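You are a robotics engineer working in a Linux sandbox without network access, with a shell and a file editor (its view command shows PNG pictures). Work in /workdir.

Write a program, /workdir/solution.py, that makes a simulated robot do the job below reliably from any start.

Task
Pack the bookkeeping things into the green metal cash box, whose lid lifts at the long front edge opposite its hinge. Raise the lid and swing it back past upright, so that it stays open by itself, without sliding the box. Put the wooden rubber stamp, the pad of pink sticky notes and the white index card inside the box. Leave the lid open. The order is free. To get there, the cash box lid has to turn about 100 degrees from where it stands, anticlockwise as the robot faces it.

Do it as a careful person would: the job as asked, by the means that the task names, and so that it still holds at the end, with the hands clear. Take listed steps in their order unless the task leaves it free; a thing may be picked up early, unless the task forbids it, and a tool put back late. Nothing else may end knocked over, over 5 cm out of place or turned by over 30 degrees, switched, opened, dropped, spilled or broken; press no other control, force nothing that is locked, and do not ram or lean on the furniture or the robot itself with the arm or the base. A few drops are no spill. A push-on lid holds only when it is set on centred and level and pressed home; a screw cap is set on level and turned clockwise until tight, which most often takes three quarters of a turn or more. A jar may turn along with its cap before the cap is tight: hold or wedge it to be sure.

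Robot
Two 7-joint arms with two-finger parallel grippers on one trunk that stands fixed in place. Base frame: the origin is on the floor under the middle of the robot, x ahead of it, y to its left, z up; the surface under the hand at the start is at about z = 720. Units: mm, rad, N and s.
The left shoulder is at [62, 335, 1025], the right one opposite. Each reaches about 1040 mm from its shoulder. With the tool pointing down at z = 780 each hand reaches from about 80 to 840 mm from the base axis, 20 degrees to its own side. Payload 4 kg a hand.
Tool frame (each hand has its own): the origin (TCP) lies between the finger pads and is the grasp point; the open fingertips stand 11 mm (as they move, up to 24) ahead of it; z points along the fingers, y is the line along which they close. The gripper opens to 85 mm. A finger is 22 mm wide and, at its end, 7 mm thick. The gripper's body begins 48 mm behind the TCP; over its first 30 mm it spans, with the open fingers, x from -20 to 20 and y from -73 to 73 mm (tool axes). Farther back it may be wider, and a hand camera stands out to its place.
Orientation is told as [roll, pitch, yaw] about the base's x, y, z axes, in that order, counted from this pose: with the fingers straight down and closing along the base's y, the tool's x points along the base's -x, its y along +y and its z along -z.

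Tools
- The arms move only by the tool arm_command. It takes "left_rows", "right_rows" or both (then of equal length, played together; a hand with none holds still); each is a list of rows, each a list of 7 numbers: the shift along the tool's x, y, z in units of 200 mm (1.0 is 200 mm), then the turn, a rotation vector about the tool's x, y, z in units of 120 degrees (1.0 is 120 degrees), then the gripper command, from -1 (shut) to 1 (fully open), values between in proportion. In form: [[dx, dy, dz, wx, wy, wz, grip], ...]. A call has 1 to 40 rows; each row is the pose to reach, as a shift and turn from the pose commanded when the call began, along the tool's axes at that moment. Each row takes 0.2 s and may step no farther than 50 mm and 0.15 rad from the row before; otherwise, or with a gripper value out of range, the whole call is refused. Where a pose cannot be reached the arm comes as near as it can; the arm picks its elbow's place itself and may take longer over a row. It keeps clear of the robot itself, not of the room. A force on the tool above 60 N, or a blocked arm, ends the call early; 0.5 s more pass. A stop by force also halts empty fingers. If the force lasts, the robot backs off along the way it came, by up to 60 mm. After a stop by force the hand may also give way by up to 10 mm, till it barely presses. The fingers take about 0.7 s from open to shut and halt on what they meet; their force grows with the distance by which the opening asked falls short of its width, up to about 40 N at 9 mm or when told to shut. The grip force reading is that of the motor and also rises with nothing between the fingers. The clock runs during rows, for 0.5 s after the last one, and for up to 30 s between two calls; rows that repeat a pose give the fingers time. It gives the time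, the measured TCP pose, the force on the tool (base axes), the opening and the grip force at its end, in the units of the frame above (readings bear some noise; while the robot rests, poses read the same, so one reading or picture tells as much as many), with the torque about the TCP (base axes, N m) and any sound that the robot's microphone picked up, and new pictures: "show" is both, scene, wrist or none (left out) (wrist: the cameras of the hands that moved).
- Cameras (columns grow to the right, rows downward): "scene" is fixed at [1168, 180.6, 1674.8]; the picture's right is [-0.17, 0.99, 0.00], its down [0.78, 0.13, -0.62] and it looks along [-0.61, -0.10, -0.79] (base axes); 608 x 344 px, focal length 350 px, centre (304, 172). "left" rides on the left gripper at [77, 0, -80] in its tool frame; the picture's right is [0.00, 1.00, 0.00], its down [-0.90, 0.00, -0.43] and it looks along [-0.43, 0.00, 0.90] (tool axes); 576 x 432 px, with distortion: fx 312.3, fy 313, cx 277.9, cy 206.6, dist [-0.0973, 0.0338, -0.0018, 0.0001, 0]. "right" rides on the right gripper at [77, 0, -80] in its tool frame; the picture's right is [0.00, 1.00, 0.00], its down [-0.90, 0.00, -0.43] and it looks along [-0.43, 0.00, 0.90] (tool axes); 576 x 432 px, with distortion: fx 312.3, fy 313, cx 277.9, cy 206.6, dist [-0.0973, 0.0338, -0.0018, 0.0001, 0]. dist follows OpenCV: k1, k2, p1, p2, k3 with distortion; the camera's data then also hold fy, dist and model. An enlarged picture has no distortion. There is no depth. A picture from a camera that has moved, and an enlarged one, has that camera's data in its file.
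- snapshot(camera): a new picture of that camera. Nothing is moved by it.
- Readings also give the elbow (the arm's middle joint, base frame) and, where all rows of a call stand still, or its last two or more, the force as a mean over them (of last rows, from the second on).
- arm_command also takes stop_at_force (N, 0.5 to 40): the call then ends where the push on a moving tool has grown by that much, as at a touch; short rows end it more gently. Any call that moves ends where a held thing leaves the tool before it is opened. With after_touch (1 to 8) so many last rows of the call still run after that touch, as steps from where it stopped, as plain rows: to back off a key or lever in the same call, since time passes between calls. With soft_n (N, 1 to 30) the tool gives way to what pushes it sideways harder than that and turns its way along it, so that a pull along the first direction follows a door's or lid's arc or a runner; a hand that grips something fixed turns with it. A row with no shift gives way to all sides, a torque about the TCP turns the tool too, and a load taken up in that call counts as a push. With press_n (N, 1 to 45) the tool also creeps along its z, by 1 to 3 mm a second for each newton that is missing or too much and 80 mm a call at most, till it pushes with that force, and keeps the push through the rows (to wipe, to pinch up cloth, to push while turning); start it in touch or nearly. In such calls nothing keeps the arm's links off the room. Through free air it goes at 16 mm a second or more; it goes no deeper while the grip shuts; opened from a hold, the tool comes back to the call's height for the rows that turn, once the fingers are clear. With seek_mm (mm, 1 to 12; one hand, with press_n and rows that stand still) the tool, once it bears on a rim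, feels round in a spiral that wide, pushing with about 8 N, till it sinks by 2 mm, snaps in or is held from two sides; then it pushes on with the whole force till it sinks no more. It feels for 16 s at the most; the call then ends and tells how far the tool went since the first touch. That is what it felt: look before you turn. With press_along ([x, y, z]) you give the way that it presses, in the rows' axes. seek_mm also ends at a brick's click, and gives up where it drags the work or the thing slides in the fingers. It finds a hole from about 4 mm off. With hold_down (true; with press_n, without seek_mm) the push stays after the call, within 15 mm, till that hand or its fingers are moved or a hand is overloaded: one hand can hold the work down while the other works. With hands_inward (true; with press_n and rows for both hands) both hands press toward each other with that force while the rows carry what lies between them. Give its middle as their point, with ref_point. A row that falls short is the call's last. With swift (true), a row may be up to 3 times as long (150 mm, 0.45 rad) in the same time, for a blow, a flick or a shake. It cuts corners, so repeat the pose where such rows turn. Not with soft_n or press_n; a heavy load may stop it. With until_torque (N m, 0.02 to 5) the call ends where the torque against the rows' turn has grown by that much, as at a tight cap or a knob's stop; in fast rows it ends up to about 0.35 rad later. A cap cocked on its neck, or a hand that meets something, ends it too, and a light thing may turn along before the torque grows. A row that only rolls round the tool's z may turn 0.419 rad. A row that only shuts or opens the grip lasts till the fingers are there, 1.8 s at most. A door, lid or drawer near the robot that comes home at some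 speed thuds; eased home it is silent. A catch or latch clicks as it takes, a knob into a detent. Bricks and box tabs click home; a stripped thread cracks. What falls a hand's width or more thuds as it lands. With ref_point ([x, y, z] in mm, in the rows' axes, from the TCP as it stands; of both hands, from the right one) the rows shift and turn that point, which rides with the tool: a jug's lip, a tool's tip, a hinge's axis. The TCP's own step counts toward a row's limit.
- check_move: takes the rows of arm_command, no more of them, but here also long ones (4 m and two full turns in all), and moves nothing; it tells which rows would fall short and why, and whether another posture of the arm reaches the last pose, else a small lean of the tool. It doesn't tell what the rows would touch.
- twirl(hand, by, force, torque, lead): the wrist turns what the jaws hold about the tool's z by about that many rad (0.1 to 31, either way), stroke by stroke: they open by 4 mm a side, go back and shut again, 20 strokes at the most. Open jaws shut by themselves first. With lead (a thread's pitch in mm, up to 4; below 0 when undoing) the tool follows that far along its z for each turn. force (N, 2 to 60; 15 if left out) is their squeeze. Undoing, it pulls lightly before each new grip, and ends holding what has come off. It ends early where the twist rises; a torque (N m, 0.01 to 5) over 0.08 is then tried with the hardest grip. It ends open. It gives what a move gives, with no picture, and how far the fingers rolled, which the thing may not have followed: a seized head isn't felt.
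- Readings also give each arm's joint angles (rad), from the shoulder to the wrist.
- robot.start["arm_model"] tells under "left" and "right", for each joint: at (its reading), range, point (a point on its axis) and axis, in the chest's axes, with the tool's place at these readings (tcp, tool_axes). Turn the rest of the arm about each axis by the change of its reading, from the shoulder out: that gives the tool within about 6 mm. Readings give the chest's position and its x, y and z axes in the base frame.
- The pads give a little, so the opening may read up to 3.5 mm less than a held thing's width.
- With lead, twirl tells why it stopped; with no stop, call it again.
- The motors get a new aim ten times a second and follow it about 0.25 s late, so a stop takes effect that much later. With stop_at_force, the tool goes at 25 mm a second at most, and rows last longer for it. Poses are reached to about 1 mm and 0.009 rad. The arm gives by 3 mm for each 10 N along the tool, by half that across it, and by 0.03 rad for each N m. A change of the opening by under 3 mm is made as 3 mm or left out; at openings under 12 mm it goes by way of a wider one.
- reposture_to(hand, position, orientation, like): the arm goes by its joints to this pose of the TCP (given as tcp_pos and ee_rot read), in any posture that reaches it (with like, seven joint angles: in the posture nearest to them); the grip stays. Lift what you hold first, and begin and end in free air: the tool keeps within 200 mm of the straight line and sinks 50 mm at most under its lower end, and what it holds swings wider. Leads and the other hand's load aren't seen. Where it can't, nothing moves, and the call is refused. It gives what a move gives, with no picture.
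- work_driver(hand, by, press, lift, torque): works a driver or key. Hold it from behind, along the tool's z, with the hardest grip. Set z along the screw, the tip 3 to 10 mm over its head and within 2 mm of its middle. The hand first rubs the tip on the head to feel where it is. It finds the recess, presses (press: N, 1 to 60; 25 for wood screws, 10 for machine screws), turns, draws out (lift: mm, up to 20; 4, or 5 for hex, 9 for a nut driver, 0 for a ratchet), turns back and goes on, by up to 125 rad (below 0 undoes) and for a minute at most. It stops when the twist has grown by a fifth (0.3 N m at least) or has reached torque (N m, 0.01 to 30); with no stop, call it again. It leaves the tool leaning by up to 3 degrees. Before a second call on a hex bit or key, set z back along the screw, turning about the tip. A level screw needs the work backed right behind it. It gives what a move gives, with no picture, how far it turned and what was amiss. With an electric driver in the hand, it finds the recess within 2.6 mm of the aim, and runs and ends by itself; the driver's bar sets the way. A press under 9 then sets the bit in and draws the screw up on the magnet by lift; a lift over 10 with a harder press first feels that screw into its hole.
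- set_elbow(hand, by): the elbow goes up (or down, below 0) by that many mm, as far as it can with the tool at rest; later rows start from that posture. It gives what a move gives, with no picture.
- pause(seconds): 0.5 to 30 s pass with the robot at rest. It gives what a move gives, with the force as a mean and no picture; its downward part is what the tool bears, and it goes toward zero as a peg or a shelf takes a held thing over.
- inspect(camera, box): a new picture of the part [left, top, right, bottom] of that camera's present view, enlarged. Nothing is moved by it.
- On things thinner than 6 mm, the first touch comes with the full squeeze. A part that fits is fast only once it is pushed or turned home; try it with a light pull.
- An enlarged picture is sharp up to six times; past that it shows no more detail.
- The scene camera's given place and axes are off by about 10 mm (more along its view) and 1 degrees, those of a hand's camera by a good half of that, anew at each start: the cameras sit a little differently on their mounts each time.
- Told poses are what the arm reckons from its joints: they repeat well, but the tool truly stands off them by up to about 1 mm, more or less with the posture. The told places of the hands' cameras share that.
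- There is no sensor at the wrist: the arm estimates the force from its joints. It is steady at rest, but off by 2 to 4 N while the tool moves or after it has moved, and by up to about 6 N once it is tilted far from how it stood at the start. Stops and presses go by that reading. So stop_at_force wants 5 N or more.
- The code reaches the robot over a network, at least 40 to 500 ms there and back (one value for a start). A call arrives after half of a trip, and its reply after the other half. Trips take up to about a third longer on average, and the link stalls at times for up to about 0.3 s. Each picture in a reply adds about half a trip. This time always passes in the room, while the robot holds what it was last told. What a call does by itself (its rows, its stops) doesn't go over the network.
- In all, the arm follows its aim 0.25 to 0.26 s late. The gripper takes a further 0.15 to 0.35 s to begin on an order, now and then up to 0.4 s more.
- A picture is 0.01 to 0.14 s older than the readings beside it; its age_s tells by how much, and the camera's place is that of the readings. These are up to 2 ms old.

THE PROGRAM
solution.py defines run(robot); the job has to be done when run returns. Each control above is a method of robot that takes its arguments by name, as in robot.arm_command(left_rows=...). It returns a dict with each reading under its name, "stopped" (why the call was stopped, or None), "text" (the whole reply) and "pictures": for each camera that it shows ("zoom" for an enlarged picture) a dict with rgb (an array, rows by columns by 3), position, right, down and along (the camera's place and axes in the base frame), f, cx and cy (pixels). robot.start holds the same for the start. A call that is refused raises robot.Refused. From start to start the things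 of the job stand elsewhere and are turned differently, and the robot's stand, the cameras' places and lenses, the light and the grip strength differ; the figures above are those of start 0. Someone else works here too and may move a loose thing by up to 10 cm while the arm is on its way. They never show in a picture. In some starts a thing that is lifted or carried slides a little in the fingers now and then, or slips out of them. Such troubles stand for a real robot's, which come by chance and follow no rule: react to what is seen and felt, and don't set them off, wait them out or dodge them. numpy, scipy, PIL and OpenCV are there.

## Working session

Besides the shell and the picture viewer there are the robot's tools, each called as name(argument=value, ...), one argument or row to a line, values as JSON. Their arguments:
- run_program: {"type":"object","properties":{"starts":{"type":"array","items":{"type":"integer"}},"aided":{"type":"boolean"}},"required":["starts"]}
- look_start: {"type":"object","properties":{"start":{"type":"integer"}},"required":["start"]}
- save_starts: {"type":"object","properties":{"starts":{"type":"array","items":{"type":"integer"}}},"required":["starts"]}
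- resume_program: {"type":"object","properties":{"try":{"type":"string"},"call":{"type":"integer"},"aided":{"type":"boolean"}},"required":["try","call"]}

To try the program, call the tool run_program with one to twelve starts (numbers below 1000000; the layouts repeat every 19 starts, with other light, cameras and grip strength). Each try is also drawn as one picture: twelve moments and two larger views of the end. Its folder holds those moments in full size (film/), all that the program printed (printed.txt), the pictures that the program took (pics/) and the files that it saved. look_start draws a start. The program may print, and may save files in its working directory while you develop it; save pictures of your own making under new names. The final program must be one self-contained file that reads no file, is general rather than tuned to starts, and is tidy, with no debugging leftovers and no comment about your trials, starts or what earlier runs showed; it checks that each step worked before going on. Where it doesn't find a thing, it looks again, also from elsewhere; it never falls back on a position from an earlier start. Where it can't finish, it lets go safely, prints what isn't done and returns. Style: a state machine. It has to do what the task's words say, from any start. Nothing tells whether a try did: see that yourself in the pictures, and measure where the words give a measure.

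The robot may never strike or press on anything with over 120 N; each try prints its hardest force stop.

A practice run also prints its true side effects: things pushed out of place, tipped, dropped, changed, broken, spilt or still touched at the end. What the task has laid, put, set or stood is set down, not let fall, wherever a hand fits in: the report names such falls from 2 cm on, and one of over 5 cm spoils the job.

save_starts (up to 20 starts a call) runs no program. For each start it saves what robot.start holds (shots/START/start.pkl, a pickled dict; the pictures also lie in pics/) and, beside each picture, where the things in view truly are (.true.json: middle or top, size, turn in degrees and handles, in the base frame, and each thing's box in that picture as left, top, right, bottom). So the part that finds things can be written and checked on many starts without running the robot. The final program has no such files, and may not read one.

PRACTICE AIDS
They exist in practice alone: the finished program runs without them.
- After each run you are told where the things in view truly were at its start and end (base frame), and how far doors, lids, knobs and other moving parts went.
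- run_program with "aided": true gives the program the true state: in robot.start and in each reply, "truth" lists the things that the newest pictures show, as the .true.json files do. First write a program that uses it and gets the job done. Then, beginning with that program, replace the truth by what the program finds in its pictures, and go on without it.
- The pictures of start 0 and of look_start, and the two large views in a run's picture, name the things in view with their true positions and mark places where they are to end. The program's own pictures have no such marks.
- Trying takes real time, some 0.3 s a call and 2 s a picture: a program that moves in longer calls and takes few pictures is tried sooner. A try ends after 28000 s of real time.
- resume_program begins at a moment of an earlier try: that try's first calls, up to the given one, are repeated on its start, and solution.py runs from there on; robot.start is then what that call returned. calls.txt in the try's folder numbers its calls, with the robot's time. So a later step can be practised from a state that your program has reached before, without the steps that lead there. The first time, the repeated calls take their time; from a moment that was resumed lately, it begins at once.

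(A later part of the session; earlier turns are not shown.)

```bash
cd /workdir && wc -l src/*.py && cat src/p1_base.py && cat src/p2_vision.py
```

```text
  111 src/dev.py
  185 src/p1_base.py
  433 src/p2_vision.py
  253 src/p3_arm.py
  251 src/p4_plans.py
  502 src/p5_job.py
 1735 total
"""Opens the green cash box and packs the index card, the sticky notes and the stamp into it.

The right hand lifts the lid by its tab and then watches the box; the left hand packs.
Lengths are in mm, angles in rad, places in the base frame unless said otherwise.
"""
import itertools
from collections import Counter
from dataclasses import dataclass, field, replace
from functools import cache, cached_property

import cv2
import numpy as np
from numpy import radians
from scipy.ndimage import map_coordinates
from scipy.spatial.transform import Rotation

TABLE = 720.0
UP = np.array([0.0, 0.0, 1.0])
FINGERS_DOWN = np.diag([-1.0, 1.0, -1.0])
OPEN = 85.0
CARD, PAD, STAMP = "index card", "sticky-note pad", "rubber stamp"


# ---------------------------------------------------------------- geometry

def unit(vector):
    return np.asarray(vector, float) / np.linalg.norm(vector)


def level(vector):
    return np.asarray(vector, float) * (1, 1, 0)


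def at_height(point, z):
    return np.array([point[0], point[1], z], float)


def heading(angle):
    return np.array([np.cos(angle), np.sin(angle), 0.0])


def bearing(vector):
    return np.arctan2(vector[1], vector[0])


def yaw_of(pose):
    return bearing(pose.axes[:, 0])


def wrapped(angle, period=2 * np.pi):
    return (angle + period / 2) % period - period / 2


def turned(rotation_vector):
    return Rotation.from_rotvec(rotation_vector).as_matrix()


def turn_of(matrix):
    return Rotation.from_matrix(matrix).as_rotvec()


def yawed(angle):
    c, s = np.cos(angle), np.sin(angle)
    return np.array([[c, -s, 0], [s, c, 0], [0, 0, 1.0]])


class Pose:
    """A place and a set of axes (the columns of a rotation matrix)."""

    def __init__(self, place, axes):
        self.place = np.asarray(place, float)
        self.axes = axes

    def __mul__(self, other):
        return Pose(self.out(other.place), self.axes @ other.axes)

    def inverse(self):
        return Pose(-self.place @ self.axes, self.axes.T)

    def out(self, points):
        return np.asarray(points, float) @ self.axes.T + self.place

    def into(self, points):
        return (points - self.place) @ self.axes

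    def shifted(self, shift):
        return Pose(self.place + shift, self.axes)

    def backed(self, distance):
        return self.shifted(-self.axes[:, 2] * distance)


def angle_between(first, second):
    return np.linalg.norm(turn_of(first.axes.T @ second.axes))


def attitude(twist, lean=0.0, toward=0.0):
    """Tool axes: camera side at the bearing twist, then fingers tipped by lean to a bearing."""
    return turned(np.cross(heading(toward), UP) * lean) @ yawed(twist + np.pi) @ FINGERS_DOWN


def swing_and_twist(axes, lowest_twist):
    normal = np.cross(-UP, axes[:, 2])
    size = np.linalg.norm(normal)
    swing = normal / max(size, 1e-9) * np.arctan2(size, -axes[2, 2])
    twist = bearing(turned(-swing) @ axes[:, 0])
    return swing, (twist - lowest_twist) % (2 * np.pi) + lowest_twist


def corners(xs, ys, zs):
    return np.array(list(itertools.product(xs, ys, zs)), float)


def ring(half_x, half_y, radius, z, steps=4):
    """Points round a level rectangle with rounded corners."""
    points = []
    for quarter, (sx, sy) in enumerate([(1, 1), (-1, 1), (-1, -1), (1, -1)]):
        middle = np.array([sx * (half_x - radius), sy * (half_y - radius), z])
        points += [middle + radius * heading((quarter + k / steps) * np.pi / 2) for k in range(steps + 1)]
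    return np.array(points)


def discs(profile):
    return np.array([radius * heading(k * np.pi / 10) + z * UP for radius, z in profile for k in range(20)])


# ---------------------------------------------------------------- shapes

# Each shape is a list of convex parts; its origin is the middle of its underside.
CARD_HALF = np.array([63.5, 38.0])
PAD_HALF, PAD_HEIGHT = 38.0, 10.0
KNOB_RADIUS, KNOB_HEIGHT = 15.5, 62.0
SHAPES = {
    CARD: [corners((-CARD_HALF[0], CARD_HALF[0]), (-CARD_HALF[1], CARD_HALF[1]), (1.5,))],
    PAD: [corners((-PAD_HALF, PAD_HALF), (-PAD_HALF, PAD_HALF), (0, PAD_HEIGHT))],
    STAMP: [np.vstack([ring(30, 13.5, 2, 4, 1), ring(30, 13.5, 2, 18, 1)]),
            discs([(7, 18), (7, 38)]),
            discs([(7, 36)] + [(KNOB_RADIUS * np.cos(a), KNOB_HEIGHT + KNOB_RADIUS * np.sin(a))
                               for a in radians(np.arange(-30, 90, 18))])],
}
# The stamp stands, lies on a long side of its block, or lies on an end of it.
RESTS = {
    CARD: [Pose((0, 0, 0), np.eye(3))],
    PAD: [Pose((0, 0, 0), np.eye(3))],
    STAMP: [Pose((0, 0, 0), np.eye(3)),
            Pose((0, 39, 14.5), turned([radians(89), 0, 0])),
            Pose((-39, 0, 33.5), turned([0, radians(108), 0]))],
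}

# The box: x runs from its front to its hinge, y along the hinge to the left.
BOX_HALF = np.array([84.0, 125.0])
BOX_FLOOR, BOX_RIM = 4.0, 53.0
HINGE = np.array([85.6, 0.0, 54.0])
LID_OPEN = radians(105)
BODY_SHAPE = [np.vstack([ring(76.5, 117.5, 8, 0), ring(83.5, 124, 8, BOX_RIM)])]
RIM_SHAPE = ring(*BOX_HALF - 3, 8, BOX_RIM)
LID_SHAPE = [np.vstack([ring(83.5, 124, 7, 54), ring(81, 122, 6, 76), ring(70, 112, 10, 83)]),
             corners((-90.5, -80), (-34, 34), (56, 64))]


def lid_pose(box, angle):
    axes = turned([0, angle, 0])
    return box * Pose(HINGE - axes @ HINGE, axes)


def box_shape(box, lid_angle):
    lid = lid_pose(box, lid_angle)
    return [box.out(part) for part in BODY_SHAPE] + [lid.out(part) for part in LID_SHAPE]


def fingertip(opening):
    """How far the fingertips stand ahead of the TCP; they ride on links 57 mm long."""
    return np.sqrt(57 ** 2 - (opening / 2 - 5) ** 2) - 31


def finger_shape(opening):
    tip, half = fingertip(opening), opening / 2
    parts = []
    for side in (-1, 1):
        parts.append(corners((-12, 12), (side * (half - 1), side * (half + 14)), (tip + 1, tip - 40)))
        parts.append(np.vstack([corners((-20, 20), (side * (half - 2), side * (half + 33)), (tip - 38,)),
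                                corners((-20, 20), (0, side * 75), (-68,))]))
    return parts


# ---------------------------------------------------------------- seeing

CAMERA_MOUNT = Pose((76.8, 0, -79.6), np.array([[0, -0.9035, -0.4286], [1, 0, 0], [0, -0.4286, 0.9035]]))
MOUNT_SPREAD = np.array([4, 4, 7, 0.009, 0.009, 0.009])
EDGE_STEP = {"green": 0.06, PAD: 0.017, STAMP: 0.1, CARD: 0.025, "dark": 0.2, "pale": 0.1}
GLARE = 247
WIDEST_GAP = {"green": 14.0, STAMP: 14.0, PAD: 0.0, CARD: 0.0}
LEAST_AND_MOST_AREA = {PAD: (2200, 10000), STAMP: (800, 5000), CARD: (3500, 14000)}


def nudge(error):
    return Pose(error[:3], turned(error[3:]))


class View:
    """A picture, freed of distortion, with its camera's pose and the part that the fingers hide."""

    def __init__(self, picture, mount_error=np.zeros(6), opening=None):
        self.focal = np.array([picture["f"], picture.get("fy", picture["f"])], float)
        self.centre = np.array([picture["cx"], picture["cy"]], float)
        self.rgb = np.ascontiguousarray(picture["rgb"])
        if picture.get("dist") is not None:
            matrix = np.vstack([np.c_[np.diag(self.focal), self.centre], UP])
            self.rgb = cv2.undistort(self.rgb, matrix, np.array(picture["dist"], float))
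        told = Pose(picture["position"], np.array([picture["right"], picture["down"], picture["along"]], float).T)
        self.camera = told * nudge(mount_error)
        self.tool = told * CAMERA_MOUNT.inverse()
        self.clear = np.zeros(self.rgb.shape[:2], bool)
        self.clear[3:-3, 3:-3] = True
        if opening is not None:
            self.hide([self.tool.out(part) for part in finger_shape(opening)], 4)

    def pixels(self, points):
        seen = self.camera.into(points)
        return seen[..., :2] / np.maximum(seen[..., 2:], 5) * self.focal + self.centre

    def on_level(self, pixels, z):
        flat = (np.asarray(pixels, float) - self.centre) / self.focal
        rays = np.concatenate([flat, np.ones_like(flat[..., :1])], -1) @ self.camera.axes.T
        return self.camera.place + rays * (z - self.camera.place[2]) / np.minimum(rays[..., 2:], -1e-3)

    def scale(self, point):
        """Pixels per mm at a point."""
        return self.focal[0] / max(self.camera.into(point)[2], 5)

    def silhouette(self, parts):
        mask = np.zeros(self.clear.shape, np.uint8)
        for part in parts:
            hull = cv2.convexHull(np.clip(self.pixels(part), -4000, 4000).astype(np.float32))
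            cv2.fillConvexPoly(mask, np.round(hull * 8).astype(np.int32), 1, shift=3)
        return mask > 0

    def hide(self, parts, margin=2):
        hidden = cv2.dilate(self.silhouette(parts).astype(np.uint8), np.ones((2 * margin + 1,) * 2))
        self.clear &= hidden == 0

    def sample(self, image, pixels, outside=None):
        mode = "nearest" if outside is None else "constant"
        return map_coordinates(image.astype(np.float32), [pixels[..., 1], pixels[..., 0]],
                               order=1, mode=mode, cval=outside or 0)

    def shows(self, pixels):
        return self.sample(self.clear, pixels, outside=0) > 0.99

    @cached_property
    def cues(self):
        """Images that are high on each thing. Most are ratios of colours, so that shade leaves them alone."""
        smooth = cv2.GaussianBlur(self.rgb.astype(np.float32), (0, 0), 0.8)
        red, green, blue = np.log(smooth + 12).transpose(2, 0, 1)
        greenness = green - (red + blue) / 2
        return {"green": greenness, "dark": -smooth.max(2) / 100, "pale": smooth.min(2) / 100,
                PAD: np.minimum(red - green, -2 * greenness) / 2, STAMP: red - blue, CARD: blue}

    @cached_property
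    def masks(self):
        """Pixels of each thing's colour, judged against the tint of the bright table."""
        cues = self.cues
        brightness = -cues["dark"]
        brightest, clipped = np.percentile(brightness, 97), brightness > 2.52
        pale = (brightness > 0.6 * brightest) & ~clipped & (np.abs(cues["green"]) < 0.07) & (cues[STAMP] < 0.45)
        tint = {name: np.median(cue[pale]) if pale.sum() > 2000 else 0.0 for name, cue in cues.items()}
        pink = cues[PAD] > np.maximum(tint[PAD] + np.where(clipped, 0.012, 0.045), 0.004)
        white = (cues[STAMP] < tint[STAMP] + 0.15) & (cues["green"] < tint["green"] + 0.1) \
            & (cues[PAD] < max(tint[PAD], 0) + 0.04)
        masks = {"green": (cues["green"] > tint["green"] + 0.16) & (cues[STAMP] < tint[STAMP] + 0.35),
                 PAD: pink & (cues[STAMP] < tint[STAMP] + 0.3) & (brightness > 0.7),
                 STAMP: (cues[STAMP] > tint[STAMP] + 0.27) & (cues["green"] < 0.12) & (brightness > 0.4),
                 CARD: white & (brightness > 0.5 * brightest) | (self.rgb.min(2) > 235)}
        return {name: cv2.morphologyEx(mask.astype(np.uint8), cv2.MORPH_OPEN, np.ones((3, 3))) > 0
                for name, mask in masks.items()}

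    def blobs(self, name, z, least, most):
        """Patches of a thing's colour whose area, at height z, lies between two sizes: (mask, middle)."""
        gap = max(3, int(WIDEST_GAP[name] * self.scale(self.on_level(self.centre, z))) | 1)
        closed = cv2.morphologyEx((self.masks[name] & self.clear).astype(np.uint8), cv2.MORPH_CLOSE,
                                  cv2.getStructuringElement(cv2.MORPH_ELLIPSE, (gap, gap)))
        count, labels, stats, middles = cv2.connectedComponentsWithStats(closed)
        for label in sorted(range(1, count), key=lambda k: -stats[k, cv2.CC_STAT_AREA]):
            middle = self.on_level(middles[label], z)
            if least < stats[label, cv2.CC_STAT_AREA] / self.scale(middle) ** 2 < most and in_workspace(middle):
                yield labels == label, middle


def in_workspace(point):
    return 230 < point[0] < 1000 and -520 < point[1] < 620


def find_edges(view, cue, pixels, normals, reach):
    """Along each outward normal, the offset and the height of the cue's steepest drop."""
    offsets = np.arange(-reach - 1, reach + 1.01, 0.5)
    profile = view.sample(view.cues[cue], pixels[:, None] + normals[:, None] * offsets[:, None])
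    drop, offsets = profile[:, :-4] - profile[:, 4:], offsets[2:-2]
    best = np.clip((drop * (1 - 0.5 * np.abs(offsets) / reach)).argmax(1), 1, len(offsets) - 2)
    before, peak, after = (drop[np.arange(len(best)), best + k] for k in (-1, 0, 1))
    between = np.clip((after - before) / np.maximum(2 * (2 * peak - before - after), 1e-6), -1, 1)
    return offsets[best] + between / 2, peak


def outline(view, parts):
    """Samples of a shape's outline, as weights on its corner points, and their outward normals."""
    pixels = [view.pixels(part).astype(np.float32) for part in parts]
    hulls = [cv2.convexHull(points, returnPoints=False)[:, 0] for points in pixels]
    firsts = np.cumsum([0] + [len(part) for part in parts])
    weights, normals = [], []
    for index, (points, hull) in enumerate(zip(pixels, hulls)):
        sides = points[np.roll(hull, -1)] - points[hull]
        lengths = np.linalg.norm(sides, axis=1) + 1e-6
        ends = np.cumsum(lengths)
        count = int(np.clip(ends[-1] / 4, 12, 140))
        for distance in (np.arange(count) + 0.5) * ends[-1] / count:
            side = np.searchsorted(ends, distance)
            rest = (ends[side] - distance) / lengths[side]
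            spot = tuple(map(float, points[hull[side]] + sides[side] * (1 - rest)))
            if any(cv2.pointPolygonTest(pixels[k][hulls[k]], spot, True) > -0.5
                   for k in range(len(parts)) if k != index):
                continue
            row = np.zeros(firsts[-1])
            row[firsts[index] + hull[side]] += rest
            row[firsts[index] + hull[(side + 1) % len(hull)]] += 1 - rest
            weights.append(row)
            normals.append((sides[side, 1] / lengths[side], -sides[side, 0] / lengths[side]))
    return np.array(weights).reshape(-1, firsts[-1]), np.array(normals).reshape(-1, 2)


def descend(project, values, guess, spread, normals, offsets, tolerance):
    """One robust least-squares step that moves projected points by offsets along their normals."""
    here = project(values)
    slopes = np.array([((project(values + step) - here) * normals).sum(1) / 0.02
                       for step in np.diag(spread * 0.02)]).T
    drift, step = (values - guess) / spread, np.zeros(len(values))
    for _ in range(4):
        weights = 0.3 / (1 + ((offsets - slopes @ step) / tolerance) ** 2)
        weighted = slopes.T * weights
        step = np.linalg.solve(weighted @ slopes + np.eye(len(values)), weighted @ offsets - drift)
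    return values + step * spread


def fit_shape(view, cue, shape, guess, spread, reach=12):
    """Fits shape(values) to the edges in a view.

    Gives the values, the share of the visible outline that lies on an edge, and the share that is visible.
    Where glare drowns an edge, the outline counts as not visible.
    """
    values = guess = np.array(guess, float)
    support = visible = 0.0
    for width in (reach, reach, reach * 0.7, reach / 2, reach / 3, 3, 3):
        width = max(3, round(width))
        weights, normals = outline(view, shape(values))
        pixels = weights @ view.pixels(np.vstack(shape(values)))
        shown = view.shows(pixels)
        offsets, heights = find_edges(view, cue, pixels, normals, width)
        good = shown & (heights > EDGE_STEP[cue]) & view.shows(pixels + normals * offsets[:, None])
        if good.sum() < 8:
            return values, 0.0, 0.0
        shown &= good | (view.sample(view.rgb.min(2), pixels + 3 * normals) < GLARE)
        support, visible = (good & (np.abs(offsets) < 2)).sum() / shown.sum(), shown.mean()
        values = descend(lambda v: weights[good] @ view.pixels(np.vstack(shape(v))), values, guess,
                         np.array(spread, float), normals[good], offsets[good], width / 3)
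    return values, support, visible


def fit_mount(picture, opening):
    """The error of a hand camera's pose on its mount, from where it sees its own fingers; or None."""
    view = View(picture)
    half, tip = opening / 2, fingertip(opening)
    lines = [((-6, half, tip + 0.2), (6, half, tip + 0.2), (0, 0, 1)),
             ((-10.8, half, tip - 32), (-10.8, half, tip - 6), (-1, 0, 0)),
             ((9, half + 1.5, tip - 0.5), (9, half + 6, tip - 0.5), (0, 0, 1)),
             ((6.5, half + 13.5, tip - 32), (6.5, half + 13.5, tip - 15), (0, 1, 0))]
    points, ahead, outside = [], [], []
    for (start, end, out), side in itertools.product(lines, (-1, 1)):
        run = np.linspace(start, end, 10) * (1, side, 1)
        points.append(run)
        ahead.append(run + unit(run[-1] - run[0]))
        outside.append(run + np.multiply(out, (1, side, 1)))
    points, ahead, outside = (view.tool.out(np.vstack(group)) for group in (points, ahead, outside))
    told = view.camera

    def project(error, what=points):
        seen = (told * nudge(error)).into(what)
        return seen[:, :2] / seen[:, 2:] * view.focal + view.centre

    error = np.zeros(6)
    normals = (project(error, ahead) - project(error))[:, ::-1] * (1, -1)
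    normals *= np.sign((normals * (project(error, outside) - project(error))).sum(1, keepdims=True))
    normals /= np.linalg.norm(normals, axis=1, keepdims=True)
    sideways = np.arange(-16, 16.1, 1.3)
    shifts = corners(sideways, sideways, np.arange(-24, 24.1, 3))
    seen = told.into(points) - shifts[:, None]
    pixels = seen[..., :2] / seen[..., 2:] * view.focal + view.centre
    dark = view.cues["dark"]
    contrast = view.sample(dark, pixels - 4 * normals) - view.sample(dark, pixels + 4 * normals)
    error[:3] = shifts[np.clip(contrast, -0.7, 0.7).sum(1).argmax()]
    for width in (6, 5, 4, 3, 3):
        offsets, heights = find_edges(view, "dark", project(error), normals, width)
        good = heights > EDGE_STEP["dark"]
        error = descend(lambda e: project(e)[good], error, np.zeros(6), MOUNT_SPREAD,
                        normals[good], offsets[good], width / 4)
    on_edge = (good & (np.abs(offsets) < 1.5)).reshape(len(lines), 2, -1).mean(2)
    return error if on_edge.mean(0).min() > 0.6 else None


def flat_pose(values, z):
    return Pose((values[0], values[1], z), yawed(values[2]))


def overlap(view, mask, parts):
    drawn = view.silhouette(parts) & view.clear
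    return (drawn & mask).sum() / max((drawn | mask).sum(), 1)


def fit_blob(view, cue, blob, middle, shapes, yaws):
    """Lays each shape over a patch at each yaw, and fits the likeliest.

    Gives (quality, index of the shape, values) for the best.
    """
    best = (0.0, 0, None)
    reach = np.clip(np.sqrt(blob.sum()) / 6, 4, 25)
    for index, shape in enumerate(shapes):
        trials = []
        for yaw in yaws:
            values = np.array([middle[0], middle[1], yaw])
            rows, columns = np.nonzero((view.silhouette(shape(values)) & view.clear)[::2, ::2])
            if len(rows):
                values[:2] += (middle - view.on_level((2 * columns.mean(), 2 * rows.mean()), middle[2]))[:2]
                trials.append(values)
        for values in sorted(trials, key=lambda trial: -overlap(view, blob, shape(trial)))[:3]:
            values, support, visible = fit_shape(view, cue, shape, values, (30, 30, 0.5), reach)
            quality = min(support, overlap(view, blob, shape(values)), visible + 0.25)
            best = max(best, (quality, index, values), key=lambda result: result[0])
    return best


def track_box(view, box, lid_angle):
    """Fits a box that is about where it was: (quality, pose). What lies in an open box counts as green."""
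    def shape(values):
        return box_shape(flat_pose(values, TABLE), lid_angle)

    def fit(reach):
        values, support, _ = fit_shape(view, "green", shape, (*box.place[:2], yaw_of(box)), (10, 10, 0.1), reach)
        pose = flat_pose(values, TABLE)
        green = (view.masks["green"] | view.silhouette([pose.out(RIM_SHAPE)] if lid_angle else [])) & view.clear
        return min(support + 0.25, overlap(view, green, shape(values))), pose

    return max(map(fit, (12, 30 * view.scale(box.place))), key=lambda result: result[0])


def see_lid(view, box):
    """The lid's angle, from the side. It falls shut or stays open, and then green fills the space above the box."""
    space = view.silhouette(box_shape(box, LID_OPEN)) & ~view.silhouette(box_shape(box, 0.0)) & view.clear
    return LID_OPEN if (space & view.masks["green"]).sum() > space.sum() / 2 else 0.0


def see_box(view):
    """The box's pose and its lid's angle; or None. Its front has the tab, or else faces the robot."""
    def shape_with(lid_angle):
        return lambda values: box_shape(flat_pose(values, TABLE), lid_angle)

    def sign_of_front(values):
        *others, tab = shapes[0](values)
        shown = (view.silhouette([tab]) & ~view.silhouette(others) & blob).sum()
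        return shown / view.scale(middle) ** 2 + 150 * np.cos(values[2])

    lid_angles = (0.0, LID_OPEN)
    shapes = [shape_with(angle) for angle in lid_angles]
    for blob, middle in view.blobs("green", TABLE + 70, 12000, 150000):
        quality, index, values = fit_blob(view, "green", blob, middle, shapes, radians(np.arange(0, 360, 15)))
        if quality > 0.4:
            if index == 0:
                values = max(values, values + (0, 0, np.pi), key=sign_of_front)
            return track_box(view, flat_pose(values, TABLE), lid_angles[index])[1], lid_angles[index]
    return None


def see_solid(view, name, z):
    """Poses of patches that fit the pad or the stamp resting at height z: [(quality, pose)]."""
    def shape_in(rest):
        return lambda values: [(flat_pose(values, z) * rest).out(part) for part in SHAPES[name]]

    shapes = [shape_in(rest) for rest in RESTS[name]]
    height, span = (8, 90) if name == PAD else (30, 360)
    found = []
    for blob, middle in itertools.islice(view.blobs(name, z + height, *LEAST_AND_MOST_AREA[name]), 5):
        quality, index, values = fit_blob(view, name, blob, middle, shapes, radians(np.arange(0, span, 20)))
        if quality > 0.6:
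            found.append((quality, flat_pose(values, z) * RESTS[name][index]))
    return sorted(found, key=lambda result: -result[0])


class Map:
    """A view redrawn as seen from straight above, over a square of a level plane."""

    def __init__(self, view, middle, half, step):
        ticks = np.arange(-half, half + 1, step)
        self.view = view
        self.points = middle + np.stack([*np.meshgrid(ticks, ticks), np.zeros((len(ticks),) * 2)], -1)
        self.pixels = view.pixels(self.points)
        self.shown = cv2.erode(view.shows(self.pixels).astype(np.uint8), np.ones((3, 3))) > 0

    def draw(self, image):
        return self.view.sample(image, self.pixels)

    def slopes(self, cue):
        image = self.draw(self.view.cues[cue])
        return [cv2.Sobel(image, cv2.CV_32F, *axis) / 4 * self.shown for axis in ((1, 0), (0, 1))]


def see_card(view, near, half, z):
    """Poses of card-sized bright rectangles in a square round a point: [(quality, pose)]."""
    step = max(2.5, 1.2 / view.scale(at_height(near, z)))
    plan = Map(view, at_height(near, z + 1.5), half + 75, step)
    slope_x, slope_y = plan.slopes(CARD)
    size = 2 * int(78 / step) + 1
    score, yaw_at = np.zeros(plan.shown.shape, np.float32), np.zeros(plan.shown.shape)
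    for yaw in radians(np.arange(0, 180, 3)):
        axes = yawed(yaw)[:2, :2]
        total = 0
        for axis in (0, 1):
            across, along = (slope_x * axes[0, k] + slope_y * axes[1, k] for k in (axis, 1 - axis))
            for sign in (-1, 1):
                edge = np.clip((-sign * across - np.abs(along)) / 0.05, 0, 1).astype(np.float32)
                ends = [sign * CARD_HALF[axis] * axes[:, axis] + end * CARD_HALF[1 - axis] * axes[:, 1 - axis]
                        for end in (-1, 1)]
                line = np.zeros((size, size), np.float32)
                cv2.line(line, *(tuple(np.round(end / step + size // 2).astype(int).tolist()) for end in ends), 1)
                total = total + cv2.filter2D(edge, -1, line / line.sum(), borderType=cv2.BORDER_CONSTANT)
        yaw_at[total > score] = yaw
        score = np.maximum(score, total)
    found = []
    for _ in range(3):
        cell = np.unravel_index(score.argmax(), score.shape)
        spot = plan.points[cell]
        if score[cell] < 1:
            break
        score[np.linalg.norm(plan.points - spot, axis=-1) < 30] = 0
        values, support, visible = fit_shape(view, CARD, lambda v: [flat_pose(v, z).out(SHAPES[CARD][0])],
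                                             (*spot[:2], yaw_at[cell]), (10, 10, 0.1), 5)
        pose = flat_pose(values, z)
        face = view.silhouette([pose.out(SHAPES[CARD][0] * (0.92, 0.88, 1))]) & view.clear
        white = (face & view.masks[CARD]).sum() / max(face.sum(), 1)
        quality = min(support, visible + 0.1, white)
        if quality > 0.6 and in_workspace(pose.place):
            found.append((quality, pose))
    return sorted(found, key=lambda result: -result[0])


def track_held_card(view, card):
    """The pose of a card that may have slid or turned in its own plane; or None."""
    def shape(values):
        return [(card * flat_pose(values, 0)).out(SHAPES[CARD][0])]

    values, support, visible = fit_shape(view, "pale", shape, (0, 0, 0), (15, 15, 0.3), 20)
    return card * flat_pose(values, 0) if support > 0.6 and visible > 0.5 else None


def see_thing(view, name, near, half, z=TABLE):
    """Where a thing that rests at height z may be within about half of a point, the likeliest first."""
    found = see_card(view, near, half, z) if name == CARD else see_solid(view, name, z)
    doubt = [np.linalg.norm(level(pose.place - near)) / half / 5 - quality for quality, pose in found]
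    return [found[k][1] for k in np.argsort(doubt)]


def see_colour_in_box(view, name, box):
    """A rough pose for a thing that leans or is partly covered, if its colour shows within the rim."""
    within = view.silhouette([box.out(RIM_SHAPE)])
    least, most = LEAST_AND_MOST_AREA[name]
    for blob, middle in view.blobs(name, TABLE + 15, least / 2, most):
        if (blob & within).sum() > (0.97 if name == CARD else 0.65) * blob.sum():
            return Pose(at_height(middle, TABLE), box.axes)
    return None


def is_bare(view, spot, half):
    """Whether a square of the view shows nothing but table."""
    plan = Map(view, at_height(spot, TABLE), half, 3)
    plain = plan.shown & (plan.draw(view.masks[CARD]) > 0.5) & (np.hypot(*plan.slopes(CARD)) < 0.15)
    return plain.mean() > 0.99


def see_table_edge(view, near):
    """The table's edge on the left arm's side as a pose on it with x pointing outward; or None."""
    plan = Map(view, at_height(near, TABLE), 330, 2.5)
    slope_x, slope_y = plan.slopes("dark")
    strength = np.hypot(slope_x, slope_y)
    strong = (strength > 0.35) & (plan.draw(view.cues["green"]) < 0.15)
    points, directions = plan.points[strong], np.arctan2(slope_y, slope_x)[strong]
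    most, guess = 0, None
    for outward in radians(np.arange(70, 180, 1.0)):
        offsets = points[np.cos(directions - outward) > 0.95] @ heading(outward)
        counts, bins = np.histogram(offsets - near @ heading(outward), np.arange(-100, 400, 2.0))
        counts = counts[1:] + counts[:-1]
        if counts.max() > most:
            most, guess = counts.max(), (outward, bins[counts.argmax() + 1])
    if most < 70:
        return None
    edge = Pose(at_height(near, TABLE) + heading(guess[0]) * guess[1], yawed(guess[0]))
    for reach in (6, 3):
        line = edge.out(np.outer(np.arange(-250, 251, 4), (0, 1, 0)))
        pixels = view.pixels(line)
        normals = view.pixels(line - edge.axes[:, 0]) - pixels
        normals /= np.linalg.norm(normals, axis=1, keepdims=True)
        offsets, heights = find_edges(view, "dark", pixels, normals, reach)
        good = view.shows(pixels) & (heights > EDGE_STEP["dark"])
        if good.sum() < 30:
            return None
        spots = view.on_level((pixels + normals * offsets[:, None])[good], TABLE)
        dx, dy, x, y = cv2.fitLine(spots[:, :2].astype(np.float32), cv2.DIST_WELSCH, 1.0, 0.01, 0.001)[:, 0]
        outward = np.array([dy, -dx, 0.0]) * np.sign(np.dot((dy, -dx, 0), edge.axes[:, 0]))
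        edge = Pose((x, y, TABLE), yawed(bearing(outward)))
        edge = edge.shifted(edge.axes[:, 1] * edge.into(near)[1])
    return edge
```

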